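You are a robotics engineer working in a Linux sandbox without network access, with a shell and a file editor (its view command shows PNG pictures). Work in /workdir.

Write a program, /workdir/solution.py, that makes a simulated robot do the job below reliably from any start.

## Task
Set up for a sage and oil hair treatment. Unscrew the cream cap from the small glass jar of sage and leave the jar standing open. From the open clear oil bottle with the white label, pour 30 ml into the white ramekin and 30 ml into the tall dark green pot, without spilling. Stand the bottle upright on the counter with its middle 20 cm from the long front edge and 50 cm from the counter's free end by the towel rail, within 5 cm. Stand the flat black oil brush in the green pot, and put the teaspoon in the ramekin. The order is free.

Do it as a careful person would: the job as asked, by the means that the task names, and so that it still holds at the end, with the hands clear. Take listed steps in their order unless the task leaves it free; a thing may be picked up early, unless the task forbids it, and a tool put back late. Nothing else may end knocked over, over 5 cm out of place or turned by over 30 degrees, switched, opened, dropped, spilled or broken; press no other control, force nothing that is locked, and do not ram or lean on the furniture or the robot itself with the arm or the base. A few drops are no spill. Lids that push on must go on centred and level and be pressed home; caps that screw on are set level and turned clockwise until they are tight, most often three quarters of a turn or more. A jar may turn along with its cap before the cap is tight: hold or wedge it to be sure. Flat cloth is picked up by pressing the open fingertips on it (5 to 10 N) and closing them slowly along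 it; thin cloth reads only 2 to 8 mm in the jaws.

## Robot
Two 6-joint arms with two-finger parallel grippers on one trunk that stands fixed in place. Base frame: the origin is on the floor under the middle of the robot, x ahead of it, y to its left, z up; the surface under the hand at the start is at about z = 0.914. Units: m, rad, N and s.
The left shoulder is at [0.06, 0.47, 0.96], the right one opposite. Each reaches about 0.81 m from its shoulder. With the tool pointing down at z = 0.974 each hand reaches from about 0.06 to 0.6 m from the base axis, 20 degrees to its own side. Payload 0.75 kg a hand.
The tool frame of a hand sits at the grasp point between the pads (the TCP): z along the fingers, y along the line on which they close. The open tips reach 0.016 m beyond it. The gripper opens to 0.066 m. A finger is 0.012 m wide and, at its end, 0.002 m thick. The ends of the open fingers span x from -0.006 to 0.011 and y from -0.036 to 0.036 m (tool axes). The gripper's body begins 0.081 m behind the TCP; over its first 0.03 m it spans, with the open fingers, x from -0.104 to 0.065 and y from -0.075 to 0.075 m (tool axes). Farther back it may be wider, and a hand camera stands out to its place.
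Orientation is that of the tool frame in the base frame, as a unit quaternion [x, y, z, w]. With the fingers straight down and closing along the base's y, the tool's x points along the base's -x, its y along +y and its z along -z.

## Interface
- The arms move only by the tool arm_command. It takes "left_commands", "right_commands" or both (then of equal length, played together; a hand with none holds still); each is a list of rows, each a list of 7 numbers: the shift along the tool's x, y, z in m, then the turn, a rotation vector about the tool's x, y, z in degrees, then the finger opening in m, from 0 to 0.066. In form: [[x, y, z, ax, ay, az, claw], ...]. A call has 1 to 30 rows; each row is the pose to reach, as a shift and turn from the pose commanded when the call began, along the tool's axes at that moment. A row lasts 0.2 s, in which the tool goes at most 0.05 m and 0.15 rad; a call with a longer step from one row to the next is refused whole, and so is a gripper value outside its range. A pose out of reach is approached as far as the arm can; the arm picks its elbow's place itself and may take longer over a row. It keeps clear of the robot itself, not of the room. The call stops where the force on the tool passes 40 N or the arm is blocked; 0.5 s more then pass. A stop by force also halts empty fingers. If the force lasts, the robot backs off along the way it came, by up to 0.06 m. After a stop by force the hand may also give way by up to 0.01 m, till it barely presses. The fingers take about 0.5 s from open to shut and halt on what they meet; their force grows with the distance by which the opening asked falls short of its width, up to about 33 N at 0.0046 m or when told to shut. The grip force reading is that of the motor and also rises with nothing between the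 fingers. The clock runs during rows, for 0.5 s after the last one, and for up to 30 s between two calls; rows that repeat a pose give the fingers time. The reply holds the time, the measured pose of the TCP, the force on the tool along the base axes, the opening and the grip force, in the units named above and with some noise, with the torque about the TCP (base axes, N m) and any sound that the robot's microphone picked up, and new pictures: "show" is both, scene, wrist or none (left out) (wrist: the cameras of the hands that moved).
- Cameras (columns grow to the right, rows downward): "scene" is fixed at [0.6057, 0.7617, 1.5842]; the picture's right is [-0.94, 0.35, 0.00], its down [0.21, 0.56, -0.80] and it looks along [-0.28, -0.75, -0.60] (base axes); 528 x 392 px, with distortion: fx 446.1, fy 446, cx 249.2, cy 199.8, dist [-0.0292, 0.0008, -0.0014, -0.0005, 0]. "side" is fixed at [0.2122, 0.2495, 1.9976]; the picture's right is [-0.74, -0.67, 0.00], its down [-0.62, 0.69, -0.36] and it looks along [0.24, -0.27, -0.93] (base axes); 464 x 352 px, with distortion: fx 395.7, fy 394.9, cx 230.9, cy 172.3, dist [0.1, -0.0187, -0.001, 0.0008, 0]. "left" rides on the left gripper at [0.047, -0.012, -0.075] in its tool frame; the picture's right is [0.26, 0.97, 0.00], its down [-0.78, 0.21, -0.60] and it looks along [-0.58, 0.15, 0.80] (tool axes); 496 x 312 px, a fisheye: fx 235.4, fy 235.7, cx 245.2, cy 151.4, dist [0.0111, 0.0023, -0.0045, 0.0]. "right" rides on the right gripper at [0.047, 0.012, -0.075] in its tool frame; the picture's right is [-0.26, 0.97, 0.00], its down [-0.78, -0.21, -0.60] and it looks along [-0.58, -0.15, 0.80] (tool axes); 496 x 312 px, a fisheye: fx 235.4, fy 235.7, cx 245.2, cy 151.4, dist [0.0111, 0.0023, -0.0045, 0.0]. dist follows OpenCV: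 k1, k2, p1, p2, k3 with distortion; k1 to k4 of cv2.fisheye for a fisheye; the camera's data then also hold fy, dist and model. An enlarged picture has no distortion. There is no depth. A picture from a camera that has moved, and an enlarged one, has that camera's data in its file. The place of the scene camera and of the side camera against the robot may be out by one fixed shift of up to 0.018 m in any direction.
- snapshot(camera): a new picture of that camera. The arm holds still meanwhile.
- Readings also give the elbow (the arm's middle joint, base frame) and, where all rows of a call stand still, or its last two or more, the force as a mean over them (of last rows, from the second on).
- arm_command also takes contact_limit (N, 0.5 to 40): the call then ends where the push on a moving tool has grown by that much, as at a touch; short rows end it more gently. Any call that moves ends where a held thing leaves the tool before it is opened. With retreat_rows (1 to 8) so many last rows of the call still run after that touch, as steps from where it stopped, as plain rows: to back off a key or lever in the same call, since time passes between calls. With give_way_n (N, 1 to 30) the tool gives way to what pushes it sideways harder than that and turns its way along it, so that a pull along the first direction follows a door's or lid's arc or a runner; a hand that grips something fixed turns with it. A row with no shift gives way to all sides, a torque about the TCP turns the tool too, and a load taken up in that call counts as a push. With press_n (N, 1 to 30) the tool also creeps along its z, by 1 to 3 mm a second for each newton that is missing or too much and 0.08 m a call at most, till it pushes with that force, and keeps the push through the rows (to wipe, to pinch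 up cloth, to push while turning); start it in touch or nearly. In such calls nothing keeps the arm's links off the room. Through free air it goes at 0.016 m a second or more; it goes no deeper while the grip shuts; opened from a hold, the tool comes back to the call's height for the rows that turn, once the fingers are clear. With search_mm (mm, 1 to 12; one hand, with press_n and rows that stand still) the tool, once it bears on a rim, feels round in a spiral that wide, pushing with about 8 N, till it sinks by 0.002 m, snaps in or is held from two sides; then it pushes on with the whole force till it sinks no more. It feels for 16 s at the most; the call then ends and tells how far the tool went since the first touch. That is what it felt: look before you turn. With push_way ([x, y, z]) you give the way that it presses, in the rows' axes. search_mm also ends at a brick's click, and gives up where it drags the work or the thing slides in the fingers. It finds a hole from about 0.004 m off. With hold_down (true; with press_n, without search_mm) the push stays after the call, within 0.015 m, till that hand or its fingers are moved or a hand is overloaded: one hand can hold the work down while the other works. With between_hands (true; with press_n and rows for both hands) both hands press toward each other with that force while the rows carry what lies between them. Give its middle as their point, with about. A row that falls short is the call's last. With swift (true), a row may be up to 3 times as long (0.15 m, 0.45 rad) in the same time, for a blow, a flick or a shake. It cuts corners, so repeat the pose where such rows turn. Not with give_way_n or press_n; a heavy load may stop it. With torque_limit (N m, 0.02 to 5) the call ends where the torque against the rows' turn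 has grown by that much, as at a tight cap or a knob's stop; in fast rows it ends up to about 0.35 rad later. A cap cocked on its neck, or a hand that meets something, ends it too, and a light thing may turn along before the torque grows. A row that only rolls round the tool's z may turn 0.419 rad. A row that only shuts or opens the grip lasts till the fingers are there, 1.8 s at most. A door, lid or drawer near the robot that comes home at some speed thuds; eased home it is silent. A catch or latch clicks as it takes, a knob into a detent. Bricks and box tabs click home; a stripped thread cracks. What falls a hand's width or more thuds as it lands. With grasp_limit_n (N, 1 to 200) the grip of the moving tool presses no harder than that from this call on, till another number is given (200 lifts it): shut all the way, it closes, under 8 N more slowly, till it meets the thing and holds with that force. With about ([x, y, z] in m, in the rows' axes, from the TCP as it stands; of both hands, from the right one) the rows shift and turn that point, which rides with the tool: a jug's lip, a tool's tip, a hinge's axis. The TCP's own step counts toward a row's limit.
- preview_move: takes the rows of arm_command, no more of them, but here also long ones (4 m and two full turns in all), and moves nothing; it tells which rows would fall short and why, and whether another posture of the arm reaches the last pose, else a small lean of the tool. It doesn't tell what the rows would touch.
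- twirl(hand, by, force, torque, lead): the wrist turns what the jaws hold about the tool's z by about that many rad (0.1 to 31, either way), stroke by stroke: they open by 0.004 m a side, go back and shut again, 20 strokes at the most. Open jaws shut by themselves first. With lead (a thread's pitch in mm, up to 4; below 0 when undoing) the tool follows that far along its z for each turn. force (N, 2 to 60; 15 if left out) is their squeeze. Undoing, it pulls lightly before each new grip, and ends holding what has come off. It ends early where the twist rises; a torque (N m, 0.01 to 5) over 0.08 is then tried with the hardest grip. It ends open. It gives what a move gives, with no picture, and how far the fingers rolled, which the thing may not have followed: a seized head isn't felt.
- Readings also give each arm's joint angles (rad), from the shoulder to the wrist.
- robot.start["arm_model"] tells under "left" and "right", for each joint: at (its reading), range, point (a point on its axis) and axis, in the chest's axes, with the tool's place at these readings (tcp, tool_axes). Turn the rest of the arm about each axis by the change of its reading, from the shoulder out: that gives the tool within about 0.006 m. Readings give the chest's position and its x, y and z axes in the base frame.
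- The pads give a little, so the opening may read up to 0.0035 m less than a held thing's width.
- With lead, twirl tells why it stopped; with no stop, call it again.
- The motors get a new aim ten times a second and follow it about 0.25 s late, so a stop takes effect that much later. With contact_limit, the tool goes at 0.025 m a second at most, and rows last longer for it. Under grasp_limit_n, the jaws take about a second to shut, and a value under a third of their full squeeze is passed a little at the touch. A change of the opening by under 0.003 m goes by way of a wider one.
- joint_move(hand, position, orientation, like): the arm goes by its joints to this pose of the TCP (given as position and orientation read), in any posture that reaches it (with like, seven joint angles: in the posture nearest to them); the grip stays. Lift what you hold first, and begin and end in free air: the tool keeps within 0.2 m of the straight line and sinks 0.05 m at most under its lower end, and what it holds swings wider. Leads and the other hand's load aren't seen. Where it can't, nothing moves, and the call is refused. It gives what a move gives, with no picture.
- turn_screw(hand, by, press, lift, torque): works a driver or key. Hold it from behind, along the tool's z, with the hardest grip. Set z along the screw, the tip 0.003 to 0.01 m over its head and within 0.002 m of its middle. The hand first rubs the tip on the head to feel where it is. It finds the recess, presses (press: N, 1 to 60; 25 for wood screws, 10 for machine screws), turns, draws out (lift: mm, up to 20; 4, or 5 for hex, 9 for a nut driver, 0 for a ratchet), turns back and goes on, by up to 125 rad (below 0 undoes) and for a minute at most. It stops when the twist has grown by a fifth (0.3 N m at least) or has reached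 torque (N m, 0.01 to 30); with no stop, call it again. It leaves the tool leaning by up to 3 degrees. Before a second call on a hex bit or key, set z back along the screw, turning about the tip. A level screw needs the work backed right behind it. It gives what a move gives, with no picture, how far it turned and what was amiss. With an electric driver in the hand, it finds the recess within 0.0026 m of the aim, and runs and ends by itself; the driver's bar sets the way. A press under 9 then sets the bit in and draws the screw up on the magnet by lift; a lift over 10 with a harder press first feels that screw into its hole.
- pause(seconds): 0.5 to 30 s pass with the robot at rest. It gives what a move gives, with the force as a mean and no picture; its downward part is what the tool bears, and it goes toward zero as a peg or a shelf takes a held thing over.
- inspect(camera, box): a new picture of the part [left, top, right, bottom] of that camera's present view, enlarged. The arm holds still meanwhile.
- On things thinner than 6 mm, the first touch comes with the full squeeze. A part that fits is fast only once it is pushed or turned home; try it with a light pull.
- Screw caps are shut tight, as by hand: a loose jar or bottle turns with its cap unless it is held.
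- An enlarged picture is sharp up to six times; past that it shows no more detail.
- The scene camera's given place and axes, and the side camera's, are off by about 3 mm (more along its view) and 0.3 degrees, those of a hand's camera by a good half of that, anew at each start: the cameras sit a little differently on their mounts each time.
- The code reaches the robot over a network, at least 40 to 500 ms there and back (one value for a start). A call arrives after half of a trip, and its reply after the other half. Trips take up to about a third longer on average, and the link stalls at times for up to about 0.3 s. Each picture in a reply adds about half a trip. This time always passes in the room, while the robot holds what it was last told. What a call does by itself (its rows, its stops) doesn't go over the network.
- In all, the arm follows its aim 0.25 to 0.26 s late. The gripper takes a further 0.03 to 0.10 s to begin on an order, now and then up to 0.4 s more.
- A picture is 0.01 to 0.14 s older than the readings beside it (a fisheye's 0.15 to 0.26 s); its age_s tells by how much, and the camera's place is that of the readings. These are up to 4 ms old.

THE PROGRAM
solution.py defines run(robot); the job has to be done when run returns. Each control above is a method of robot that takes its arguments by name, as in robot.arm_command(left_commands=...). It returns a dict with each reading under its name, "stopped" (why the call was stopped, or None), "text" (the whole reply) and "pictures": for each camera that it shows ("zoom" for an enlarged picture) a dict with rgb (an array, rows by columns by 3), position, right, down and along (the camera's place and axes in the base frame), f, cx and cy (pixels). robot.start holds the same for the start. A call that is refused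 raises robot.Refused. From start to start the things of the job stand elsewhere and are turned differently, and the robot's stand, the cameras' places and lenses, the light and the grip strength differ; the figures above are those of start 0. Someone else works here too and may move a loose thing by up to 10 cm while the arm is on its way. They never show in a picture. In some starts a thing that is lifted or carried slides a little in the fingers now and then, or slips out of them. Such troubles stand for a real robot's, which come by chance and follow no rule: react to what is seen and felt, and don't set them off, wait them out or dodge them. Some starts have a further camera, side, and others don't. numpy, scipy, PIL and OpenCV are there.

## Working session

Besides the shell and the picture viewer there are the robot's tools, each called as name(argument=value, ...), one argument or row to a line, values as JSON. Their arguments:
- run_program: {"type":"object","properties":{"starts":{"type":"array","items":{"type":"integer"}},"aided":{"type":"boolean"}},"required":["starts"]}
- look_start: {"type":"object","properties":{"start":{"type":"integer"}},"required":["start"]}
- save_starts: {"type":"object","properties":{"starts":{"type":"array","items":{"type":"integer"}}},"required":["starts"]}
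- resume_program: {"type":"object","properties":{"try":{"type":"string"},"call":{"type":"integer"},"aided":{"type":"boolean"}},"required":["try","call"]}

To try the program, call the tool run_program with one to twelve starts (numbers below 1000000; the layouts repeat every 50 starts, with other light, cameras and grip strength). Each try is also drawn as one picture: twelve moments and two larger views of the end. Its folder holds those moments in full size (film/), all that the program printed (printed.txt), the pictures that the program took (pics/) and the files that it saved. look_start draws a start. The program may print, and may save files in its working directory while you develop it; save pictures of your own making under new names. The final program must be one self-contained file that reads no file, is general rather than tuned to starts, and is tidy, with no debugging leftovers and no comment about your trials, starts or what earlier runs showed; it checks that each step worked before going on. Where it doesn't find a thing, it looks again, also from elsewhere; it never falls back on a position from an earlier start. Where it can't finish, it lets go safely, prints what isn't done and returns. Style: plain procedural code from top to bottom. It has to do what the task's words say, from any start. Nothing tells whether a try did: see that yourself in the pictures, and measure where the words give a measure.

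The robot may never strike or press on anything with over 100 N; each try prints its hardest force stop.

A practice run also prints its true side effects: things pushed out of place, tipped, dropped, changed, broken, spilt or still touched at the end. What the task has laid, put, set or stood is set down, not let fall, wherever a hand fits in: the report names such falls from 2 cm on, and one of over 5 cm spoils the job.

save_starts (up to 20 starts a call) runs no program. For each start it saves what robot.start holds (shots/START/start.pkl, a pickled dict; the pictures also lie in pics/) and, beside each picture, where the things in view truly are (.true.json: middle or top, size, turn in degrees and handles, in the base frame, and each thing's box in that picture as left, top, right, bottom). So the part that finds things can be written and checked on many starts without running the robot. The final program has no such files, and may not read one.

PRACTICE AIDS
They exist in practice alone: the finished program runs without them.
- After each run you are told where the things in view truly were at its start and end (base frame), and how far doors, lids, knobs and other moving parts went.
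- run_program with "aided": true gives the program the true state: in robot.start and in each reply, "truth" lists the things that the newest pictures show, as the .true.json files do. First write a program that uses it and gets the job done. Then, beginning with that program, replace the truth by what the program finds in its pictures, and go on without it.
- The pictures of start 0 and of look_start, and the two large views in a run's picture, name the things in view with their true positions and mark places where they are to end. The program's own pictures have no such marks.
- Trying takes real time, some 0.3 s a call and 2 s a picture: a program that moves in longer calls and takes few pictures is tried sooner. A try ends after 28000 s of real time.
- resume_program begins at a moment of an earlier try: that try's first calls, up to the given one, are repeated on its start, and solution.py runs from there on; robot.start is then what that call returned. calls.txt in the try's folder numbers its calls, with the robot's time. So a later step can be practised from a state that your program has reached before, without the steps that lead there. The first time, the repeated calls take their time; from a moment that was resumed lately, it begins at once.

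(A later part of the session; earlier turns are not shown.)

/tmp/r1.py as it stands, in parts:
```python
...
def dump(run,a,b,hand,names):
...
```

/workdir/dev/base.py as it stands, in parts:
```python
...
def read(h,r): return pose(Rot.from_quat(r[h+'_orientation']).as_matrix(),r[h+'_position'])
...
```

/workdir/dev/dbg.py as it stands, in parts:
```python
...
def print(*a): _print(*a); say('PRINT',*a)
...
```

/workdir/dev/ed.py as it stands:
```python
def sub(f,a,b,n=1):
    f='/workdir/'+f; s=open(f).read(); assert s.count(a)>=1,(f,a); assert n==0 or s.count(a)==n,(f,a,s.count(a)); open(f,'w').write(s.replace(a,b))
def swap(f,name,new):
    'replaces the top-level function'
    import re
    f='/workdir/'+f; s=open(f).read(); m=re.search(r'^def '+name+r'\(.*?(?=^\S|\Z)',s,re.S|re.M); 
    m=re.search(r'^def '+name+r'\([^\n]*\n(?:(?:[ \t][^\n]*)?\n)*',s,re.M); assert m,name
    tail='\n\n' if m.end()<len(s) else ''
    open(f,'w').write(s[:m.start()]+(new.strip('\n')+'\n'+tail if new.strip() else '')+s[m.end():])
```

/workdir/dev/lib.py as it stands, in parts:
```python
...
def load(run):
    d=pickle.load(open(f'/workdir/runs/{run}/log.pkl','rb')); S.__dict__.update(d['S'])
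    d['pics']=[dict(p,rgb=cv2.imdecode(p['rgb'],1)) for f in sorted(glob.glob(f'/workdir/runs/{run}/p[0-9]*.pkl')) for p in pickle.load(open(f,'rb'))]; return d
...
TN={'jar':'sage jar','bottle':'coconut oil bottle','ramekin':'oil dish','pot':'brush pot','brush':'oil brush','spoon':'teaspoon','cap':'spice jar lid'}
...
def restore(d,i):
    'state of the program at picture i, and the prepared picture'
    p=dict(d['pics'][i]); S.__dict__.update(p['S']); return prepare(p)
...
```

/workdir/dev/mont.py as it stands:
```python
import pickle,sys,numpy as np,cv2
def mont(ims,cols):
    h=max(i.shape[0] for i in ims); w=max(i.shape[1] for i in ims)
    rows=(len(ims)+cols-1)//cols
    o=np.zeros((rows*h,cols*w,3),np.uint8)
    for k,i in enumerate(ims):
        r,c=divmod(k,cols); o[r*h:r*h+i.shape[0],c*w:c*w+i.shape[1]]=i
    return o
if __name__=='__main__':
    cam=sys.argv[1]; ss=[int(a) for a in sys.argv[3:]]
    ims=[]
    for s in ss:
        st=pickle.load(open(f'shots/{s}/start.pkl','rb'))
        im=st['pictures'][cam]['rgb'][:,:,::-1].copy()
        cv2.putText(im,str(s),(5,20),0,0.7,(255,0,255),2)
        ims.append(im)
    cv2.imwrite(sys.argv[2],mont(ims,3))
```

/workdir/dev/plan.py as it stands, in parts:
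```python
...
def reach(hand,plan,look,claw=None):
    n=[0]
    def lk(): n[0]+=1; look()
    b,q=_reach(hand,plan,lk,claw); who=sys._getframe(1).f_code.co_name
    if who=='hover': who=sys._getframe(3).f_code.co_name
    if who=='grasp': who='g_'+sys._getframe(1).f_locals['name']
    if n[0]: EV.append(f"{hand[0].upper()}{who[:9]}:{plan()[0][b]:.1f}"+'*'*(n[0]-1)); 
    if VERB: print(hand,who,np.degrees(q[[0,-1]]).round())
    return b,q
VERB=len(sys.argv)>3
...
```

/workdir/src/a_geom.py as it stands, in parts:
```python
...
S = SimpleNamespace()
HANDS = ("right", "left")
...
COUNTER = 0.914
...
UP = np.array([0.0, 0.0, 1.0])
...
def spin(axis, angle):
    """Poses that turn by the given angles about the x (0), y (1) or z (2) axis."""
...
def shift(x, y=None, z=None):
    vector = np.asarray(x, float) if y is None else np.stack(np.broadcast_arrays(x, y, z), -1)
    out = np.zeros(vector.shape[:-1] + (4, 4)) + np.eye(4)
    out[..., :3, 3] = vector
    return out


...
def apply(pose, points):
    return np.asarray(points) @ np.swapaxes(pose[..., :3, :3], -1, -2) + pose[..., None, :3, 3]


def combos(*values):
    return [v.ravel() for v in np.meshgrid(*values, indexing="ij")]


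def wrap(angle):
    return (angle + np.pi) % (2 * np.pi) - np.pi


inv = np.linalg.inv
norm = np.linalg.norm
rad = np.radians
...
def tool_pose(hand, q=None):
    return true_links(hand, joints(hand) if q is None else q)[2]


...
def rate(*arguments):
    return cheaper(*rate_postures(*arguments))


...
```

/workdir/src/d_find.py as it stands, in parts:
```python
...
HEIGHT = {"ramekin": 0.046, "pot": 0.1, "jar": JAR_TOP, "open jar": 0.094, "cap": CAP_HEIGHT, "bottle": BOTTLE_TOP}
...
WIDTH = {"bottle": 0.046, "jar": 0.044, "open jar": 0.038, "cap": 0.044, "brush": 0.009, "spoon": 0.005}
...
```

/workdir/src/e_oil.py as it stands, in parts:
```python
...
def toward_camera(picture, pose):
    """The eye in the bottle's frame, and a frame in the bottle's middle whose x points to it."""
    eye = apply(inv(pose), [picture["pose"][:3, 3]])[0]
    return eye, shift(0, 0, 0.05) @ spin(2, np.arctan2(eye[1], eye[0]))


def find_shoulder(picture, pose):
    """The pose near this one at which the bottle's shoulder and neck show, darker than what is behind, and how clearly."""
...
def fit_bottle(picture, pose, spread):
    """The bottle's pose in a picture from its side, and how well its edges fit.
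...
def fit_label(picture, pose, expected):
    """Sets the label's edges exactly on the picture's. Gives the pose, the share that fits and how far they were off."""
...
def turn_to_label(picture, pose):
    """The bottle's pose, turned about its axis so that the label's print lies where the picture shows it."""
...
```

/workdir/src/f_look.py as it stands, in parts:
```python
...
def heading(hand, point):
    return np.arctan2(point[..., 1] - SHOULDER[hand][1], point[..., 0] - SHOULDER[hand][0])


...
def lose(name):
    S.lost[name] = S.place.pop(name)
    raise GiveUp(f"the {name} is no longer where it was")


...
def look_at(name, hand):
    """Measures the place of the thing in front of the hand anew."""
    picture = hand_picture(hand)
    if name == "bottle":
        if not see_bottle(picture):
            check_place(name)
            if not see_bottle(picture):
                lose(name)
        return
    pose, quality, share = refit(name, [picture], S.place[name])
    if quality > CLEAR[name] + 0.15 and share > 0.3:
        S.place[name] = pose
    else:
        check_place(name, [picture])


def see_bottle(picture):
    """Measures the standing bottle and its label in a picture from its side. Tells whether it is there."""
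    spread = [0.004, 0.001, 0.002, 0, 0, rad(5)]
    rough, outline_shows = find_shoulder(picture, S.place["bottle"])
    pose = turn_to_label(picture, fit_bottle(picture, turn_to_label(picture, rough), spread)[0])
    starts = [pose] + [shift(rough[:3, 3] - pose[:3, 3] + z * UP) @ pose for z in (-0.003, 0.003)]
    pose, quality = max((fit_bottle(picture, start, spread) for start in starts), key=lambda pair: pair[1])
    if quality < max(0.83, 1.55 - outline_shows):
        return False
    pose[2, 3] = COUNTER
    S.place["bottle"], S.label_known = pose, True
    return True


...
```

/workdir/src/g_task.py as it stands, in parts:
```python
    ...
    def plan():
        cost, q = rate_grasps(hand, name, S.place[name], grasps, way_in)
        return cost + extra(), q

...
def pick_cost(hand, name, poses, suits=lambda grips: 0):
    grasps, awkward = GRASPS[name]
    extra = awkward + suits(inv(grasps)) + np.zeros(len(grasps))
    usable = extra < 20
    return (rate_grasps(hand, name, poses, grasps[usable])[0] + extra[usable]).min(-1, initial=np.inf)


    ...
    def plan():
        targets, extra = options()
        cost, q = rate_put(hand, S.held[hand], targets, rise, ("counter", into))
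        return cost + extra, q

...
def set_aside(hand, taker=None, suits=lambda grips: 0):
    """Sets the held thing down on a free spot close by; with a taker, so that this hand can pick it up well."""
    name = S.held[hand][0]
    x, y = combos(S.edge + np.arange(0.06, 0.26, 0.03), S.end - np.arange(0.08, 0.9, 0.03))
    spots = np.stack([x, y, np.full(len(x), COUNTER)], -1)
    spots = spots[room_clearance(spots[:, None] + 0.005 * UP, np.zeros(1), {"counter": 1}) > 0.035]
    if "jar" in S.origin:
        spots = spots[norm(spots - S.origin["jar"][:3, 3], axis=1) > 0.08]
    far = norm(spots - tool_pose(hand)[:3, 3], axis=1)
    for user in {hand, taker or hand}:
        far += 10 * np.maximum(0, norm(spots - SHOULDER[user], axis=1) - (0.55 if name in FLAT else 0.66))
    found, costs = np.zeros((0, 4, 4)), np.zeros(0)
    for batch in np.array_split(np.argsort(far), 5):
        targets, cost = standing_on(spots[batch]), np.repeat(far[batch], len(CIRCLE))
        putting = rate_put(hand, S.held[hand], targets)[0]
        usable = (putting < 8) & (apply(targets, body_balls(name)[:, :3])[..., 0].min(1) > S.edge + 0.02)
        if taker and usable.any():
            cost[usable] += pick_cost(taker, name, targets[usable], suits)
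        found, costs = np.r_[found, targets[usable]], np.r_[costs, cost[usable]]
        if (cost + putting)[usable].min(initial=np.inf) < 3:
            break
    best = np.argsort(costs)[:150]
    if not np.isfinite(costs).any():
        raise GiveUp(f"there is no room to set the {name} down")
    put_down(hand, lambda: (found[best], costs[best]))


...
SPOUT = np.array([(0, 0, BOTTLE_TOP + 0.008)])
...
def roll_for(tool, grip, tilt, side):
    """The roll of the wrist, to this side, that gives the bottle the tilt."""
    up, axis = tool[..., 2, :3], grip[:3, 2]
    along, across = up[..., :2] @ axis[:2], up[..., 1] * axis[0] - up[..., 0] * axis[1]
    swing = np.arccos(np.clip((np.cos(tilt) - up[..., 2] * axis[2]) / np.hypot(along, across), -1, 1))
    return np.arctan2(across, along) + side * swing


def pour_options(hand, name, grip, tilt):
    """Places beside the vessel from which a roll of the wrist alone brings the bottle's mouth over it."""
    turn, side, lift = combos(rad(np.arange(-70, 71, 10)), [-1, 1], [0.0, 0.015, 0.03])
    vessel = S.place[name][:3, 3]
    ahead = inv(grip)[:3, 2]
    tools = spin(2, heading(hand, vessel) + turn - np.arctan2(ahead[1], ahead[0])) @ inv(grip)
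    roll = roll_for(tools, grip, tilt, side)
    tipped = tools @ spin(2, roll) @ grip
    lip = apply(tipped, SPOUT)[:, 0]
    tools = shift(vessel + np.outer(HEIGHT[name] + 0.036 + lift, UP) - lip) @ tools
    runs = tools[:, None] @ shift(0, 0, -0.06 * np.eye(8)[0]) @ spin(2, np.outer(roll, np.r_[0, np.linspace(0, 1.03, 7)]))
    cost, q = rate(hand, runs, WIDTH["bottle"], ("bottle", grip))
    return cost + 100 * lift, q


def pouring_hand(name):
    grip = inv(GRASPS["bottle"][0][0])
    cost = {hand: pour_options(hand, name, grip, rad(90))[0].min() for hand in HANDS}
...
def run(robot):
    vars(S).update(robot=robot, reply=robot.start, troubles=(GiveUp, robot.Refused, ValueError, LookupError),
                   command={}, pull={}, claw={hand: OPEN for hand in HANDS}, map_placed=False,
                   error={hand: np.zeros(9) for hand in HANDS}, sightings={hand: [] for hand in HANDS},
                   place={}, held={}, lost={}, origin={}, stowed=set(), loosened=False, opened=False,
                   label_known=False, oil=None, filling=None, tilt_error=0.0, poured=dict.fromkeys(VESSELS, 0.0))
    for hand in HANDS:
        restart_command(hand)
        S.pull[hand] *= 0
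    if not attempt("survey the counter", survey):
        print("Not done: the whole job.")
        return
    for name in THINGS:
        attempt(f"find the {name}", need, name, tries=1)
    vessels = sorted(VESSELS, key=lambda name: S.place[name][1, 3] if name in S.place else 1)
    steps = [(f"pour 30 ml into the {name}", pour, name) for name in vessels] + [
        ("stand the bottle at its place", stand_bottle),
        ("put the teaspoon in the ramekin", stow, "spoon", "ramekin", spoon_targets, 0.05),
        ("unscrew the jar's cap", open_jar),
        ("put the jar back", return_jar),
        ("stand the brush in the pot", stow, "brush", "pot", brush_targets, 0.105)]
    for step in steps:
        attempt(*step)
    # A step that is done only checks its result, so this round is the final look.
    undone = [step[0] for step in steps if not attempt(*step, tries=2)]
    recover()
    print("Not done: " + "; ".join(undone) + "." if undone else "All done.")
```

```bash
cd /workdir; ls tries 2>/dev/null | tail -20; ls; cat dev/lib.py; grep -n "POURED\|TIP\|in_hand right bottle\|in_hand left bottle" */022_start358/trace.txt | tail -32
```

```text
__pycache__
dev
pics
runs
shots
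solution.py
src
start0
v
# offline access to the library and to logged runs
import sys,pickle,json,os,glob,numpy as np,cv2
sys.path.insert(0,'/workdir/dev')
from mont import mont
for f in sorted(glob.glob('/workdir/src/[a-y]_*.py')): exec(compile(open(f).read(),f,'exec'))
def load(run):
    d=pickle.load(open(f'/workdir/runs/{run}/log.pkl','rb')); S.__dict__.update(d['S'])
    d['pics']=[dict(p,rgb=cv2.imdecode(p['rgb'],1)) for f in sorted(glob.glob(f'/workdir/runs/{run}/p[0-9]*.pkl')) for p in pickle.load(open(f,'rb'))]; return d
def show(ims,cols,name='a',scale=1):
    m=mont([np.ascontiguousarray(np.clip(i,0,255).astype(np.uint8)[...,::-1]) if i.ndim==3 else cv2.cvtColor(np.clip(i,0,255).astype(np.uint8),cv2.COLOR_GRAY2BGR) for i in ims],cols)
    if scale!=1: m=cv2.resize(m,None,fx=scale,fy=scale,interpolation=cv2.INTER_AREA)
    cv2.imwrite(f'/workdir/v/{name}.png',m)
def draw(im,pic,pts,col=(255,0,255),k=1):
    for u in project(pic,np.asarray(pts)).reshape(-1,2):
        if np.isfinite(u).all() and abs(u).max()<5000: cv2.circle(im,tuple(int(v) for v in np.round(((u+.5)*k-.5)*16)),8,col,-1,cv2.LINE_AA,4)
np.set_printoptions(precision=4,suppress=True,linewidth=170)
TN={'jar':'sage jar','bottle':'coconut oil bottle','ramekin':'oil dish','pot':'brush pot','brush':'oil brush','spoon':'teaspoon','cap':'spice jar lid'}
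SHOTS=sorted(int(n) for n in os.listdir('/workdir/shots'))
def shot(n):
    st=pickle.load(open(f'/workdir/shots/{n}/start.pkl','rb')); T={}; B={}
    for c in ('side','scene'):
        th=json.load(open(f'/workdir/shots/{n}/pics/000_{c}.true.json'))['things']; T.update({t['name']:t for t in th}); B[c]={t['name']:t['box'] for t in th if 'box' in t}
    P={c:dict(p,camera=c,pose=camera_pose(p)) for c,p in st['pictures'].items()}
    return st,T,B,P
def ring(r,z,n=24):
    a=np.arange(n)*2*np.pi/n; return np.c_[r*np.cos(a),r*np.sin(a),np.full(n,z)]
def fix_shift(T,B,P):
    'moves the fixed cameras so that the true boxes fit'
    for c in B:
        def res(x):
            out=[]
            for k in ('jar','bottle','ramekin','pot','cap'):
                if TN[k] in B[c]:
                    t=T[TN[k]]; sx,sy,sz=np.array(t['size'])/2
                    pts=apply(shift(t['centre'])@spin(2,rad(t['yaw'])),np.array(combos([-sx,sx],[-sy,sy],[-sz,sz])).T)
                    u=project(dict(P[c],pose=shift(x)@P[c]['pose']),pts); b=np.array(B[c][TN[k]])
                    out+=list((u.min(0)+u.max(0))/2-(b[:2]+b[2:])/2)
            return np.r_[out,x/.01]
        x=least_squares(res,np.zeros(3),x_scale=.01,loss='soft_l1').x; P[c]['pose']=shift(x)@P[c]['pose']
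def layouts():
    f='/workdir/dev/layouts.pkl'
    if not os.path.exists(f):
        L=[]
        for n in range(50):
            st,T,B,P=shot(n); e=T['counter front']['top']
            L.append(dict(edge=e[0]-.135,end=e[1]+.78,place={k:np.r_[T[TN[k]]['centre'][:2],rad(T[TN[k]]['yaw'])] for k in TN if k!='cap'}))
        pickle.dump(L,open(f,'wb'))
    return pickle.load(open(f,'rb'))
def restore(d,i):
    'state of the program at picture i, and the prepared picture'
    p=dict(d['pics'][i]); S.__dict__.update(p['S']); return prepare(p)
def lean_of(d,i,hand):
    'S.held after picture i (from the next picture)'
    return d['pics'][i+1]['S']['held'][hand][1]
62:[61 p25 t110] in_hand right bottle d[-1.4, 1.7, 4.5] r[0.1, 0.6, 1.8] gap 0.0428 true[1, 6, 5] yaw-3 tilt0/1
68:[66 p28 t117] in_hand right bottle d[-1.1, 0.3, -0.5] r[0.2, 0.6, 0.3] gap 0.0428 true[-2, 5, 4] yaw-2 tilt1/0
73:[70 p31 t120] in_hand right bottle d[0.0, 0.0, 0.0] r[0.0, 0.0, -0.0] gap 0.0428 true[-3, 4, 5] yaw-2 tilt0/1
79:[77 p33 t134] TIP right 18.6 84.75 84.86 1.7
81:[78 p34 t134] in_hand right bottle d[0.0, -0.0, 0.0] r[0.0, -0.0, 0.0] gap 0.0428 true[-3, 6, 5] yaw-3 tilt1/1
84:[78 p34 t134] POURED ramekin want 18.6 got 14.5 sum 14.5 left 104.7 e -0.32 miss 3.0
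88:[85 p36 t148] TIP right 9.92 85.62 85.99 1
94:[86 p37 t148] in_hand right bottle d[-0.5, 0.0, -0.3] r[0.0, 0.1, -0.1] gap 0.0428 true[-3, 5, 5] yaw-3 tilt0/1
97:[86 p37 t148] POURED ramekin want 9.9 got 9.0 sum 23.4 left 95.7 e -0.42 miss 2.8
100:[93 p39 t161] TIP right 4.55 85.91 86.33 0.6
106:[94 p40 t161] in_hand right bottle d[0.5, 0.1, 0.4] r[0.1, 0.2, -0.0] gap 0.0428 true[-3, 5, 5] yaw-3 tilt1/1
109:[94 p40 t161] POURED ramekin want 4.5 got 4.3 sum 27.7 left 91.5 e -0.46 miss 3.1
113:[101 p42 t175] TIP right 1.97 85.91 86.20 0.5
115:[102 p43 t175] in_hand right bottle d[-0.0, -0.0, 0.0] r[-0.0, -0.0, 0.0] gap 0.0428 true[-3, 5, 5] yaw-4 tilt0/1
118:[102 p43 t175] POURED ramekin want 2.0 got 1.4 sum 29.2 left 90.0 e -0.54 miss 3.1
126:[109 p48 t179] in_hand right bottle d[-0.1, -0.0, -0.0] r[-0.2, -0.4, 0.2] gap 0.0428 true[-3, 5, 5] yaw-3 tilt1/2
132:[113 p51 t182] in_hand right bottle d[0.0, -0.0, 0.0] r[0.0, 0.0, -0.0] gap 0.0428 true[-3, 5, 5] yaw-3 tilt0/1
138:[120 p53 t197] TIP right 18.6 89.50 89.53 1.9
140:[121 p54 t197] in_hand right bottle d[0.0, -0.0, 0.0] r[0.0, -0.0, -0.0] gap 0.0428 true[-3, 5, 4] yaw-3 tilt1/1
143:[121 p54 t197] POURED pot want 18.6 got 17.8 sum 17.8 left 71.8 e -0.60 miss 2.6
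147:[128 p56 t210] TIP right 7.92 90.22 90.83 0.5
149:[129 p57 t210] in_hand right bottle d[0.0, 0.0, -0.0] r[-0.0, -0.0, -0.0] gap 0.0428 true[-2, 4, 5] yaw-3 tilt1/0
152:[129 p57 t210] POURED pot want 7.9 got 7.1 sum 24.9 left 64.7 e -0.68 miss 1.6
156:[136 p59 t226] TIP right 3.68 90.41 90.25 3.1
162:[137 p60 t226] in_hand right bottle d[-1.2, 0.0, 1.4] r[1.0, 2.0, 1.5] gap 0.043 true[-2, 6, 7] yaw-3 tilt2/4
165:[137 p60 t226] POURED pot want 3.7 got 15.9 sum 40.8 left 48.8 e 0.18 miss 5.5
172:[143 p63 t234] in_hand right bottle d[-7.0, 3.0, -1.6] r[0.6, 1.0, 4.7] gap 0.0414 true[3, 4, 6] yaw-3 tilt1/2
```

```bash
cd /workdir; cp -r src dev/src_bak9; cat > /tmp/e1.py <<'EOF'
exec(open('/workdir/dev/ed.py').read())
swap('src/g_task.py','pour_options','''def pour_options(hand, name, grip, tilt):
    """Places beside the vessel from which a roll of the wrist alone brings the bottle's mouth over it.

    The more level the fingers are, the less the bottle's tilt changes if it swings between them.
    """
    turn, side, lift, back = combos(rad(np.arange(-70, 71, 10)), [-1, 1], [0.0, 0.01, 0.02, 0.03], rad([0, 6, 11, 16]))
    vessel = S.place[name][:3, 3]
    ahead = inv(grip)[:3, 2]
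    tools = spin(2, heading(hand, vessel) + turn) @ spin(1, -back) @ spin(2, -np.arctan2(ahead[1], ahead[0])) @ inv(grip)
    roll = roll_for(tools, grip, tilt, side)
    tipped = tools @ spin(2, roll) @ grip
    lip = apply(tipped, SPOUT)[:, 0]
    tools = shift(vessel + np.outer(HEIGHT[name] + 0.036 + lift, UP) - lip) @ tools
    runs = tools[:, None] @ shift(0, 0, -0.06 * np.eye(8)[0]) @ spin(2, np.outer(roll, np.r_[0, np.linspace(0, 1.03, 7)]))
    cost, q = rate(hand, runs, WIDTH["bottle"], ("bottle", grip))
    return cost + 100 * lift + 30 * tools[:, 2, 2] ** 2, q
''')
EOF
python3 /tmp/e1.py
cat > dev/plan2.py <<'EOF'
src=open('/workdir/dev/plan.py').read()
src=src.replace("    if VERB: print(hand,who","    if who=='pour' and n[0]:\n        T=tool_pose(hand,q[1]); G=S.held[hand][1]; v=sys._getframe(1).f_locals['name']; EV.append(f'p{np.degrees(np.arcsin(-T[2,2])):.0f}/h{(apply(tool_pose(hand,q[-1])@G,SPOUT)[0,2]-COUNTER-HEIGHT[v])*1e3:.0f}{v[0]}')\n    if VERB: print(hand,who")
exec(src)
EOF
(ONLY=pour python3 dev/plan2.py 50 74 > /tmp/a.txt &  ONLY=pour python3 dev/plan2.py 75 99 > /tmp/b.txt; wait); cat /tmp/a.txt /tmp/b.txt | cut -c1-150
```

```text
50 137s 8c Rg_bottle:11.8 Rset_aside:1.9 Rg_bottle:0.8 Rpour:4.1 p11/h52r Rpour:1.8 p6/h32p Rset_aside:1.0 All done. 
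51 139s 6c Rg_bottle:11.8 Rset_aside:2.2 Rg_bottle:0.8 Rpour:4.1 p11/h52r Rpour:1.8 p6/h32p Rset_aside:1.0 All done. 
52 134s 5c Rg_bottle:11.8 Rset_aside:1.8 Rg_bottle:0.8 Rpour:4.1 p11/h52r Rpour:1.8 p6/h32p Rset_aside:1.0 All done. 
53 138s 5c Rg_bottle:0.8 Rpour:4.1 p11/h52r Rset_aside:2.1 Lg_bottle:0.8 Lpour:1.8 p6/h32p Lset_aside:1.0 All done. 
54 116s 3c Rg_bottle:1.7* Rpour:4.1 p11/h52r Rpour:3.4 p6/h32p Rset_aside:1.0 The right hand cannot be drawn back: a straight move is out of reach. Al
55 170s 6c Rg_bottle:11.8 Rset_aside:1.7 Rg_bottle:0.8 Rpour:5.7 p11/h52r Rset_aside:1.0 Lg_bottle:2.4 Lpour:1.8 p6/h32p Lset_aside:0.9 While trying t
56 134s 5c Rg_bottle:2.5* Rpour:4.1 p11/h52r Rpour:1.8 p6/h32p Rset_aside:1.0 All done. 
57 144s 5c Rg_bottle:1.3 Rpour:4.1 p11/h52r Rset_aside:2.0 Lg_bottle:0.8 Lpour:1.8 p6/h32p Lset_aside:1.0 All done. 
58 123s 3c Rg_bottle:1.5* Rpour:4.1 p11/h52r Rpour:1.9 p6/h32p Rset_aside:1.0 All done. 
59 143s 6c Rg_bottle:2.3 Rpour:4.1 p11/h52r Rset_aside:2.0 Lg_bottle:0.8 Lpour:1.8 p6/h32p Lset_aside:1.0 All done. 
60 122s 3c Lg_bottle:6.1 Lpour:4.1 p11/h52r Lpour:1.8 p6/h32p Lset_aside:1.1 All done. 
61 117s 2c Rg_bottle:2.3 Rpour:2.6 p11/h42p Rpour:3.4 p11/h52r Rset_aside:1.2 All done. 
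62 122s 3c Rg_bottle:2.4* Rpour:4.1 p11/h52r Rpour:1.9 p6/h32p Rset_aside:1.0 All done. 
63 125s 3c Rg_bottle:1.1* Rpour:4.2 p11/h52r Rpour:2.6 p6/h32p Rset_aside:1.0 All done. 
64 123s 2c Rg_bottle:4.9* Rpour:4.1 p11/h52r Rpour:1.9 p6/h32p Rset_aside:1.0 All done. 
65 122s 3c Lg_bottle:3.1 Lpour:4.3 p11/h52r Lpour:1.8 p6/h32p Lset_aside:1.0 All done. 
66 120s 4c Rg_bottle:0.9* Rpour:4.1 p11/h52r Rpour:1.8 p6/h32p Rset_aside:1.0 All done. 
67 113s 3c Rg_bottle:0.8 Rpour:4.1 p11/h52r Rpour:1.8 p6/h32p Rset_aside:1.0 All done. 
68 149s 6c Rg_bottle:0.8 Rset_aside:2.0 Lg_bottle:0.8 Lpour:4.1 p11/h52r Lpour:1.8 p6/h32p Lset_aside:1.0 All done. 
69 119s 3c Rg_bottle:1.6* Rpour:4.1 p11/h52r Rpour:1.9 p6/h32p Rset_aside:1.0 All done. 
70 124s 6c Rg_bottle:0.8 Rpour:4.2 p11/h52r Rpour:1.8 p6/h32p Rset_aside:1.1 All done. 
71 117s 2c Rg_bottle:1.1 Rpour:4.1 p11/h52r Rpour:1.8 p6/h32p Rset_aside:1.0 All done. 
72 125s 5c Rg_bottle:9.8* Rpour:6.5 p6/h62r Rpour:1.8 p6/h32p Rset_aside:1.0 All done. 
73 148s 6c Rg_bottle:2.8 Rpour:4.2 p11/h52r Rset_aside:2.1 Lg_bottle:0.8 Lpour:1.8 p6/h32p Lset_aside:1.0 All done. 
74 136s 5c Rg_bottle:12.0 Rset_aside:1.8 Rg_bottle:0.8 Rpour:6.0 p16/h52r Rpour:1.9 p6/h32p Rset_aside:1.0 All done. 
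75 116s 3c Rg_bottle:2.3* Rpour:4.2 p11/h52r Rpour:1.9 p6/h32p Rset_aside:1.0 All done. 
76 122s 3c Rg_bottle:5.5* Rpour:4.2 p11/h52r Rpour:1.9 p6/h32p Rset_aside:1.0 All done. 
77 138s 6c Rg_bottle:11.8 Rset_aside:1.7 Rg_bottle:0.8 Rpour:4.1 p11/h52r Rpour:2.1 p6/h32p Rset_aside:1.0 All done. 
78 120s 3c Rg_bottle:0.8* Rpour:4.1 p11/h52r Rpour:2.3 p6/h32p Rset_aside:1.0 All done. 
79 148s 7c Rg_bottle:11.8 Rset_aside:1.8 Rg_bottle:0.8 Rpour:6.6 p6/h62r Rpour:1.8 p6/h32p Rset_aside:0.9 All done. 
80 163s 16c Rg_bottle:1.0* Rpour:4.1 p11/h52r Rset_aside:3.0 Lg_bottle:0.8 Lpour:1.8 p6/h32p Lset_aside:1.0 All done. 
81 120s 3c Lg_bottle:1.8 Lpour:4.1 p11/h52r Lpour:1.8 p6/h32p Lset_aside:1.1 All done. 
82 145s 5c Rg_bottle:10.0* Rpour:4.1 p11/h52r Rset_aside:5.9 Lg_bottle:0.8 Lpour:1.8 p6/h32p Lset_aside:0.9 All done. 
83 133s 5c Rg_bottle:6.7 Rset_aside:1.1 Rg_bottle:0.8 Rpour:4.1 p11/h52r Rpour:1.8 p6/h32p Rset_aside:0.9 All done. 
84 164s 7c Rg_bottle:11.8 Rset_aside:2.1 Rg_bottle:1.1 Rpour:4.1 p11/h52r Rset_aside:2.1 Lg_bottle:0.8 Lpour:1.8 p6/h32p Lset_aside:0.9 All done. 
85 138s 4c Rg_bottle:11.8 Rset_aside:2.0 Rg_bottle:0.9 Rpour:4.1 p11/h52r Rpour:1.8 p6/h32p Rset_aside:0.9 All done. 
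86 116s 2c Rg_bottle:9.7* Rpour:4.1 p11/h52r Rpour:1.8 p6/h32p Rset_aside:0.9 All done. 
87 120s 4c Rg_bottle:1.1* Rpour:4.2 p11/h52r Rpour:1.8 p6/h32p Rset_aside:1.0 All done. 
88 124s 4c Rg_bottle:5.5* Rpour:4.1 p11/h52r Rpour:1.8 p6/h32p Rset_aside:0.9 All done. 
89 127s 3c Rg_bottle:0.8* Rpour:4.1 p11/h52r Rpour:2.2 p6/h32p Rset_aside:1.0 All done. 
90 114s 3c Rg_bottle:0.8 Rpour:4.1 p11/h52r Rpour:1.8 p6/h32p Rset_aside:1.0 All done. 
91 119s 3c Rg_bottle:4.3* Rpour:4.1 p11/h52r Rpour:1.8 p6/h32p Rset_aside:1.0 All done. 
92 120s 3c Rg_bottle:3.2* Rpour:4.1 p11/h52r Rpour:1.8 p6/h32p Rset_aside:1.0 All done. 
93 153s 6c Rg_bottle:2.6* Rpour:4.1 p11/h52r Rset_aside:1.0 Lg_bottle:2.0 Lpour:1.8 p6/h32p Lset_aside:0.9 While trying to pour 30 ml into the pot: th
94 115s 3c Rg_bottle:1.1 Rpour:4.1 p11/h52r Rpour:1.8 p6/h32p Rset_aside:1.0 All done. 
95 118s 3c Rg_bottle:0.8 Rpour:4.1 p11/h52r Rpour:1.8 p6/h32p Rset_aside:1.0 All done. 
96 145s 5c Rg_bottle:1.0 Rpour:4.1 p11/h52r Rset_aside:2.1 Lg_bottle:0.8 Lpour:1.8 p6/h32p Lset_aside:1.0 All done. 
97 126s 4c Rg_bottle:1.0* Rpour:4.3 p11/h52r Rpour:1.8 p6/h32p Rset_aside:0.9 All done. 
98 141s 6c Lg_bottle:14.5 Lset_aside:1.9 Lg_bottle:0.8 Lpour:4.1 p11/h52r Lpour:1.8 p6/h32p Lset_aside:1.0 All done. 
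99 143s 6c Lg_bottle:12.8 Lset_aside:1.8 Lg_bottle:0.8 Lpour:4.1 p11/h52r Lpour:1.8 p6/h32p Lset_aside:1.0 All done. 
```

```bash
cd /workdir; grep -h "While\|cannot" /tmp/a.txt /tmp/b.txt | cut -c100-400;  ONLY=pour python3 dev/plan2.py 55 55 v | tail -22
```

```text
 be drawn back: a straight move is out of reach. All done. 
2.4 Lpour:1.8 p6/h32p Lset_aside:0.9 While trying to pour 30 ml into the pot: there is no room to set the bottle down. All done. 
ide:0.9 While trying to pour 30 ml into the pot: there is no room to set the bottle down. All done. 
right g_bottle [[   6.   37.   73.   73.   68. -104.]
 [  13.   42.   64.   72.   63.  -97.]]
right set_aside [[ 30.  27.  89.  83. -22. -75.]
 [ 30.  30.  91.  73. -23. -64.]]
right g_bottle [[   3.   30.   85.   78.   57. -107.]
 [   9.   36.   74.   76.   52.  -99.]]
right pour [[  45.   44.   61.   92.   33. -102.]
 [  48.   61.   30.   69.   32.   18.]]
While trying to pour 30 ml into the pot: there is no room to set the bottle down.
right set_aside [[ 57.  27.  90.  80. -20. -73.]
 [ 57.  30.  92.  68. -21. -60.]]
left g_bottle [[-73.  58.  34.  69.  93. -95.]
 [-66.  56.  37.  69.  87. -94.]]
left pour [[ -45.   29.   83.   86.   86. -114.]
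 [ -38.   30.   83.   88.   79.  -18.]]
left set_aside [[ -43.   24.   94.   75.   71. -116.]
 [ -43.   27.   96.   76.   70. -121.]]
All done.
55 170s 6c Rg_bottle:11.8 Rset_aside:1.7 Rg_bottle:0.8 Rpour:5.7 p11/h52r Rset_aside:1.0 Lg_bottle:2.4 Lpour:1.8 p6/h32p Lset_aside:0.9 
```

```bash
cd /workdir; python3 - <<'EOF'
exec(open('/workdir/dev/ed.py').read())
sub('src/g_task.py','cost[usable] += pick_cost(taker, name, targets[usable], suits)','cost[usable] += np.minimum(pick_cost(taker, name, targets[usable], suits), 30)')
EOF
ls runs | tr '\n' ' '; ls dev
cat > dev/sb.py <<'EOF'
exec(open('/workdir/dev/lib.py').read())
rng=np.random.default_rng(0)
def one(picture,place):
    spread = [0.004, 0.001, 0.002, 0, 0, rad(5)]
    rough, o = find_shoulder(picture, place)
    pose = turn_to_label(picture, fit_bottle(picture, turn_to_label(picture, rough), spread)[0])
    starts = [pose] + [shift(rough[:3, 3] - pose[:3, 3] + z * UP) @ pose for z in (-0.003, 0.003)]
    pose, q = max((fit_bottle(picture, start, spread) for start in starts), key=lambda pair: pair[1])
    return pose,q,o
out=[]
for run in sys.argv[2:]:
  for r in sorted(glob.glob(f'/workdir/runs/{run}*')):
    if not os.path.exists(r+'/log.pkl'): continue
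    d=load(os.path.basename(r))
    for i,p in enumerate(d['pics']):
        if p['camera'] in HANDS and 'look_at' in p['why'] and p['S']['reply'][p['camera']+'_finger_gap']>.06 and 'bottle' in p['S']['place'] and ('pour' in p['why'] or 'stand_bottle' in p['why']):
            pic=restore(d,i); t=p['truth'].get(TN['bottle'])
            if not t or t.get('tilt',0)>20: continue
            pl=S.place['bottle']; pose,q,o=one(pic,pl)
            fl=fit_label(pic,pose,pose)
            rec=dict(run=os.path.basename(r),i=i,q=q,o=o,lab=fl[1],pose=pose,place=pl,true=np.array(t['centre']),yaw=t['yaw'],eye=pic['pose'][:3,3],neg=[])
            for k in range(2):
                a,rr=rng.uniform(0,6.28),rng.uniform(.035,.1); p2,q2,o2=one(pic,shift(rr*np.cos(a),rr*np.sin(a),0)@pl)
                rec['neg'].append((norm(p2[:2,3]-pose[:2,3]),q2,o2,fit_label(pic,p2,p2)[1]))
            out.append(rec)
pickle.dump(out,open(sys.argv[1],'wb'))
EOF
(time python3 dev/sb.py /tmp/sb1.pkl 015 017 018 > /tmp/a.txt 2>&1 & python3 dev/sb.py /tmp/sb2.pkl 019 021 022 016 > /tmp/b.txt 2>&1; wait); tail -3 /tmp/a.txt /tmp/b.txt
```

```text
004_start3 006_start0 006_start3 007_start13 007_start3 007_start7 008_start0 008_start3 009_start0 009_start3 010_start1 010_start2 010_start4 010_start5 011_start1 011_start10 011_start11 011_start12 011_start14 011_start15 011_start2 011_start4 011_start5 011_start6 011_start8 011_start9 012_start16 012_start22 012_start26 012_start33 012_start39 012_start4 012_start43 012_start48 012_start5 012_start7 013_start17 013_start18 013_start19 013_start20 013_start21 013_start23 014_start26 014_start33 014_start39 014_start43 014_start48 014_start7 015_start24 015_start25 015_start27 015_start28 015_start33 015_start39 016_start27 016_start32 016_start33 016_start40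 016_start5 016_start6 017_start250 017_start251 017_start252 017_start253 017_start256 017_start260 017_start261 018_start262 018_start263 018_start264 018_start265 018_start279 018_start280 018_start281 019_start282 019_start284 019_start285 019_start286 019_start287 019_start288 019_start290 020_start282 021_start291 021_start292 021_start294 021_start295 021_start296 021_start297 021_start299 022_start354 022_start355 022_start357 022_start358 022_start359 022_start366 022_start367 a1.py
a2.py
a3.py
a4.py
b4.py
base.py
common.py
dbg.py
dump.py
e1.py
e2.py
e3.py
ed.py
exp_pour.py
exp_press.py
exp_survey.py
fake.py
flow.py
hov.pkl
hov.py
hv.py
judge.py
jumps.py
layouts.pkl
lev.pkl
lib.py
loc.py
lv10.py
lv11.py
lv4.py
lv5.py
lv6.py
lv7.py
lv8.py
lv9.py
m.py
mk.sh
mklev.py
mkside.py
mont.py
only_brush.py
pics.py
pl.sh
plan.py
plan2.py
resume.py
slips.py
spg.py
src_bak1
src_bak2
src_bak3
src_bak4
src_bak5
src_bak6
src_bak7
src_bak8
src_bak9
st2.py
strips.pkl
t1.py
t2.py
t_find.py
tab.py
tf.sh
tips.py
real	0m38.753s
user	0m36.056s
sys	0m2.264s
tail: option used in invalid context -- 3
```

```bash
cd /workdir; cat /tmp/a.txt /tmp/b.txt | tail -n 8; cat > dev/sb2.py <<'EOF'
exec(open('/workdir/dev/lib.py').read())
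R=[r for f in ('/tmp/sb1.pkl','/tmp/sb2.pkl') if os.path.exists(f) for r in pickle.load(open(f,'rb'))]
print(len(R))
import collections
by=collections.defaultdict(list)
for r in R: r['e']=r['pose'][:2,3]-r['true'][:2]; r['ye']=np.degrees(wrap(np.arctan2(r['pose'][1,0],r['pose'][0,0])-rad(r['yaw']))); by[r['run']].append(r)
for run,rs in by.items():
    m=np.median([r['e'] for r in rs],0)
    for r in rs:
        if r['q']<max(.87,1.58-r['o']) or norm(r['e']-m)>.005 or abs(r['ye'])>10: print(run,r['i'],'q %.2f o %.2f lab %.2f'%(r['q'],r['o'],r['lab']),'err',((r['e']-m)*1e3).round(),'from place %.0f'%(norm(r['pose'][:2,3]-r['place'][:2,3])*1e3),'yaw %.0f'%r['ye'],'dist %.0f'%(norm(r['eye'][:2]-r['true'][:2])*1e3))
print('lab',np.percentile([r['lab'] for r in R],[0,2,5,10,50]))
N=np.array([n for r in R for n in r['neg']]); W=N[N[:,0]>.008]
print(len(N),len(W)); print(W[np.argsort(-W[:,1])][:25])
EOF
python3 dev/sb2.py
```

```text
  File "/workdir/src/e_oil.py", line 85, in fit_label
    across, seen = sample(picture, image, apply(pose, points[:, None] + offsets[:, None] * normals[:, None]))
                   ~~~~~~^^^^^^^^^^^^^^^^^^^^^^^^^^^^^^^^^^^^^^^^^^^^^^^^^^^^^^^^^^^^^^^^^^^^^^^^^^^^^^^^^^^^
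  File "/workdir/src/c_see.py", line 40, in sample
    return cv2.remap(image, pixels, None, cv2.INTER_LINEAR), seen
           ~~~~~~~~~^^^^^^^^^^^^^^^^^^^^^^^^^^^^^^^^^^^^^^^
cv2.error: OpenCV(4.12.0) /io/opencv/modules/imgproc/src/imgwarp.cpp:1703: error: (-215:Assertion failed) !_map1.empty() in function 'remap'

0Traceback (most recent call last):
  File "/workdir/dev/sb2.py", line 11, in <module>
    print('lab',np.percentile([r['lab'] for r in R],[0,2,5,10,50]))
                ~~~~~~~~~~~~~^^^^^^^^^^^^^^^^^^^^^^^^^^^^^^^^^^^^^
    return _quantile_unchecked(
        a, q, axis, out, overwrite_input, method, keepdims, weights)
    return _ureduce(a,
                    func=_quantile_ureduce_func,
    ...<5 lines>...
                    overwrite_input=overwrite_input,
                    method=method)
    r = func(a, **kwargs)
    result = _quantile(arr,
                       quantiles=q,
    ...<2 lines>...
                       out=out,
                       weights=wgt)
    slices_having_nans = np.isnan(arr[-1, ...])
                                  ~~~^^^^^^^^^
IndexError: index -1 is out of bounds for axis 0 with size 0
```

```bash
cd /workdir; python3 - <<'EOF'
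exec(open('/workdir/dev/ed.py').read())
sub('src/g_task.py','''    vars(S).update(robot=robot, reply=robot.start, troubles=(GiveUp, robot.Refused, ValueError, LookupError),
''','''    vars(S).update(robot=robot, reply=robot.start, troubles=(GiveUp, robot.Refused, ValueError, LookupError, cv2.error),
''')
s=open('dev/sb.py').read()
s=s.replace("out=[]\n","out=[]\n_fl=fit_label\ndef fit_label(p,a,b):\n    try: return _fl(p,a,b)\n    except cv2.error: print('cv2 error, eye',toward_camera(p,a)[0]); return a,0,0\n_one=one\ndef one(p,a):\n    try: return _one(p,a)\n    except (ValueError,cv2.error) as e: print('one',str(e)[:60],toward_camera(p,a)[0]); return a,0,0\n")
open('dev/sb.py','w').write(s)
EOF
(time python3 dev/sb.py /tmp/sb1.pkl 015 017 018 > /tmp/a.txt 2>&1 & python3 dev/sb.py /tmp/sb2.pkl 019 021 022 016 > /tmp/b.txt 2>&1; wait); cat /tmp/a.txt /tmp/b.txt | grep -v Warn | tail -n 8; python3 dev/sb2.py
```

```text
cv2 error, eye [-0.0032  0.055   0.0596]
cv2 error, eye [-0.0006  0.0524  0.0486]
cv2 error, eye [-0.0003  0.0632  0.0545]
cv2 error, eye [0.003  0.051  0.0526]
cv2 error, eye [-0.0011  0.0488  0.0485]
cv2 error, eye [0.0002 0.0629 0.0491]
cv2 error, eye [-0.0008  0.0568  0.0445]
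cv2 error, eye [-0.0016  0.0554  0.0541]
191
015_start24 58 q 0.96 o 1.00 lab 0.96 err [ 3. -5.] from place 5 yaw -5 dist 149
015_start24 59 q 0.88 o 0.95 lab 0.95 err [ 1. -5.] from place 2 yaw -4 dist 114
015_start27 22 q 0.95 o 0.97 lab 0.97 err [-1. -5.] from place 4 yaw -4 dist 119
015_start28 66 q 0.94 o 0.97 lab 0.94 err [ 5. -2.] from place 3 yaw -5 dist 147
015_start28 169 q 0.73 o 0.37 lab 0.64 err [-25. -20.] from place 16 yaw 142 dist 194
015_start28 171 q 0.97 o 0.99 lab 0.97 err [7. 3.] from place 12 yaw 2 dist 143
015_start28 172 q 0.95 o 0.98 lab 0.95 err [5. 2.] from place 3 yaw 1 dist 112
017_start253 59 q 0.93 o 0.98 lab 0.94 err [3. 5.] from place 8 yaw 4 dist 147
017_start253 60 q 0.84 o 0.97 lab 0.94 err [1. 5.] from place 1 yaw 5 dist 116
017_start256 22 q 0.95 o 1.00 lab 0.92 err [ 5. -1.] from place 4 yaw -2 dist 150
018_start263 73 q 0.93 o 0.99 lab 0.74 err [4. 6.] from place 6 yaw -7 dist 146
018_start263 74 q 0.86 o 0.70 lab 0.89 err [ 0. -2.] from place 9 yaw 3 dist 113
018_start264 27 q 0.92 o 0.69 lab 0.95 err [-2.  5.] from place 4 yaw 4 dist 144
018_start279 23 q 0.86 o 0.92 lab 0.94 err [-0. -1.] from place 2 yaw 2 dist 123
018_start280 51 q 0.87 o 0.97 lab 0.92 err [1. 4.] from place 2 yaw 5 dist 110
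019_start287 24 q 0.86 o 0.97 lab 0.93 err [-1.  1.] from place 1 yaw 3 dist 109
019_start290 24 q 0.90 o 0.67 lab 0.95 err [-1.  0.] from place 4 yaw -5 dist 116
021_start291 22 q 0.96 o 1.00 lab 0.88 err [6. 2.] from place 10 yaw 5 dist 145
021_start292 22 q 0.94 o 0.99 lab 0.95 err [ 2. 10.] from place 6 yaw -4 dist 145
021_start294 23 q 0.87 o 0.97 lab 0.94 err [ 0. -0.] from place 1 yaw 3 dist 123
021_start296 23 q 0.93 o 0.92 lab 0.90 err [ 0. 17.] from place 19 yaw -25 dist 149
022_start354 20 q 0.79 o 0.82 lab 0.77 err [-15.   4.] from place 14 yaw -8 dist 144
022_start354 45 q 0.87 o 0.98 lab 0.93 err [2. 1.] from place 1 yaw 5 dist 115
022_start357 44 q 0.93 o 0.60 lab 0.92 err [-1. -3.] from place 4 yaw -6 dist 147
022_start359 23 q 0.84 o 0.80 lab 0.95 err [ 0. -0.] from place 4 yaw 2 dist 118
022_start366 54 q 0.87 o 0.70 lab 0.82 err [-5.  7.] from place 11 yaw -16 dist 142
022_start366 55 q 0.77 o 0.91 lab 0.72 err [-3.  0.] from place 7 yaw -1 dist 111
022_start366 60 q 0.95 o 0.96 lab 0.98 err [ 6. -0.] from place 6 yaw -3 dist 143
022_start366 61 q 0.86 o 0.96 lab 0.95 err [ 5. -2.] from place 2 yaw -3 dist 111
lab [0.6406 0.7435 0.8091 0.8907 0.953 ]
382 317
[[0.0503 0.9991 0.4139 0.7291]
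 [0.0417 0.9681 0.3766 0.8592]
 [0.1106 0.9679 0.4338 0.804 ]
 [0.0676 0.954  0.704  0.8081]
 [0.0923 0.9449 0.5529 0.8126]
 [0.1377 0.9432 0.5098 0.6535]
 [0.0763 0.9427 0.5564 0.8463]
 [0.089  0.9342 0.5583 0.8154]
 [0.0686 0.9282 0.3796 0.7958]
 [0.0866 0.9197 0.5392 0.8117]
 [0.0794 0.9134 0.4183 0.8647]
 [0.064  0.904  0.2981 0.7673]
 [0.0719 0.901  0.3608 0.8114]
 [0.0495 0.8853 0.2408 0.8509]
 [0.0365 0.8781 0.4516 0.7286]
 [0.0498 0.8682 0.696  0.7037]
 [0.0966 0.8677 0.5026 0.7619]
 [0.0232 0.8645 0.394  0.8202]
 [0.1007 0.8528 0.5557 0.7077]
 [0.0698 0.8457 0.3516 0.6547]
 [0.0594 0.8391 0.4569 0.6652]
 [0.0994 0.8369 0.5104 0.6836]
 [0.0841 0.8214 0.4973 0.7964]
 [0.1102 0.8213 0.4893 0.6652]
 [0.0283 0.8183 0.5068 0.622 ]]
real	2m59.475s
user	2m52.582s
sys	0m2.764s
```

```bash
cd /workdir; python3 - <<'EOF'
exec(open('/workdir/dev/ed.py').read())
sub('src/f_look.py','''            if not see_bottle(picture):
                lose(name)''','''            if not see_bottle(picture, 0.1):
                lose(name)''')
sub('src/f_look.py','''def see_bottle(picture):
    """Measures the standing bottle and its label in a picture from its side. Tells whether it is there."""''','''def see_bottle(picture, credit=0.0):
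    """Measures the standing bottle and its label in a picture from its side. Tells whether it is there.

    A fit that agrees with the known place may be poorer by the credit.
    """''')
sub('src/f_look.py','''    if quality < max(0.83, 1.55 - outline_shows):''','''    if quality + credit * (norm((pose - S.place["bottle"])[:2, 3]) < 0.01) < max(0.83, 1.55 - outline_shows):''')
EOF
awk '/===== put the teaspoon/,/===== unscrew/' runs/022_start354/trace.txt | grep -v "reg \|   fit [^s]" | head -60 | cut -c1-200
```

```text
[200 p69 t399] ===== put the teaspoon in the ramekin
[206 p72 t420] look_at spoon right d[0.6, 2.3, 0.0] r[0.0, 0.0, -0.1] true[-2, -3, 0] yaw0 tilt0/0
[206 p72 t420] reach right [[61, 23, 71, -11, 89, -80], [60, 23, 78, -11, 81, -80]]
[212 p73 t429] look_at spoon right d[2.4, -0.8, 0.0] r[0.0, 0.0, -0.3] true[-3, -1, 0] yaw-0 tilt0/0
[220 p73 t439] fingers right 0 0.0016 z 0.0186 F [ 0.   1.2 15.7]
[220 p73 t439] PRINT While trying to put the teaspoon in the ramekin: the fingers missed the spoon.
[221 p73 t441] fingers right 0.0266 0.026 z 0.0187 F [3.4 6.7 3.3]
[227 p76 t451] look_over MOVED spoon d[-8.3, 12.3, 0.0] r[0.0, 0.0, 14.1] true[4, -3, 0] yaw-4 tilt0/18
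[230 p77 t471] look_at spoon right d[4.1, 2.8, 0.0] r[0.0, 0.0, 2.7] true[-1, -4, 0] yaw-1 tilt0/18
[230 p77 t471] reach right [[61, 18, 78, -11, 83, -96], [60, 20, 83, -12, 76, -96]]
[234 p78 t477] look_at spoon right d[0.9, 0.1, 0.0] r[0.0, 0.0, -1.2] true[-2, -4, 0] yaw-3 tilt0/18
[242 p78 t487] fingers right 0 0.0017 z 0.0184 F [ 2.3  6.4 15.5]
[242 p78 t487] PRINT While trying to put the teaspoon in the ramekin: the fingers missed the spoon.
[243 p78 t490] fingers right 0.0267 0.0265 z 0.0182 F [4.5 9.  4.9]
[248 p81 t499]    fit spoon [81] 0.742 1 d[6.7, -2.7, 0.0] r[0.0, 0.0, -3.2]
[248 p81 t499]    fit spoon [81] 0.57 1 d[14.6, -5.1, 0.0] r[0.0, 0.0, -4.7]
[248 p81 t499]    fit spoon [81] 0.738 1 d[-20.0, -3.1, 0.0] r[0.0, 0.0, -3.6]
[248 p81 t499] look_over MOVED spoon d[-3.6, 16.7, 0.0] r[0.0, 0.0, 20.4] true[-1, -3, 0] yaw3 tilt0/8
[250 p82 t519] look_at spoon right d[0.3, -0.4, 0.0] r[0.0, 0.0, -3.0] true[-1, -3, 0] yaw-0 tilt0/8
[250 p82 t519] reach right [[61, 14, 85, -11, 77, -112], [59, 16, 88, -11, 71, -113]]
[253 p83 t525] look_at spoon right d[1.9, 0.2, 0.0] r[0.0, 0.0, -0.1] true[-3, -3, 0] yaw-0 tilt0/8
[263 p83 t537] fingers right 0 0.0068 z 0.018 F [-0.3 -0.9 12.2]
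[266 p84 t540]    fit spoon [84] 0.784 0.181 d[-3.9, 0.7, 1.1] r[-0.1, -0.1, -0.6]
[266 p84 t540] in_hand right spoon d[-3.9, 0.7, 1.1] r[-0.1, -0.1, -0.6] gap 0.0068 true[1, -3, -1] yaw-1 tilt0/8
[271 p87 t548]    fit spoon [87] 0.895 0.208 d[-1.6, 1.1, -0.8] r[0.2, 1.9, 1.4]
[271 p87 t548] in_hand right spoon d[-1.6, 1.1, -0.8] r[0.2, 1.9, 1.4] gap 0.0068 true[5, -2, -1] yaw-0 tilt32/32
[272 p88 t548] check_place ramekin d[0.1, 0.4, 0.0] r[0.0, 0.0, 0.0] true[3, -1, 0] yaw-87 tilt0/0
[272 p88 t548] reach right [[55, 44, 36, -10, 61, -164], [55, 43, 48, -12, 51, -161]]
[277 p88 t556]  glide right True [-0.7  0.9  4.3]
[278 p88 t558] fingers right 0.03 0.03 z 0.075 F [2.2 4.5 3. ]
[282 p89 t570] LEAN spoon 0.914 1
[282 p89 t570] ===== unscrew the jar's cap
[453 p144 t853] ===== put the teaspoon in the ramekin
[454 p145 t853] LEAN spoon 0.928 1
[454 p145 t853] ===== unscrew the jar's cap
```

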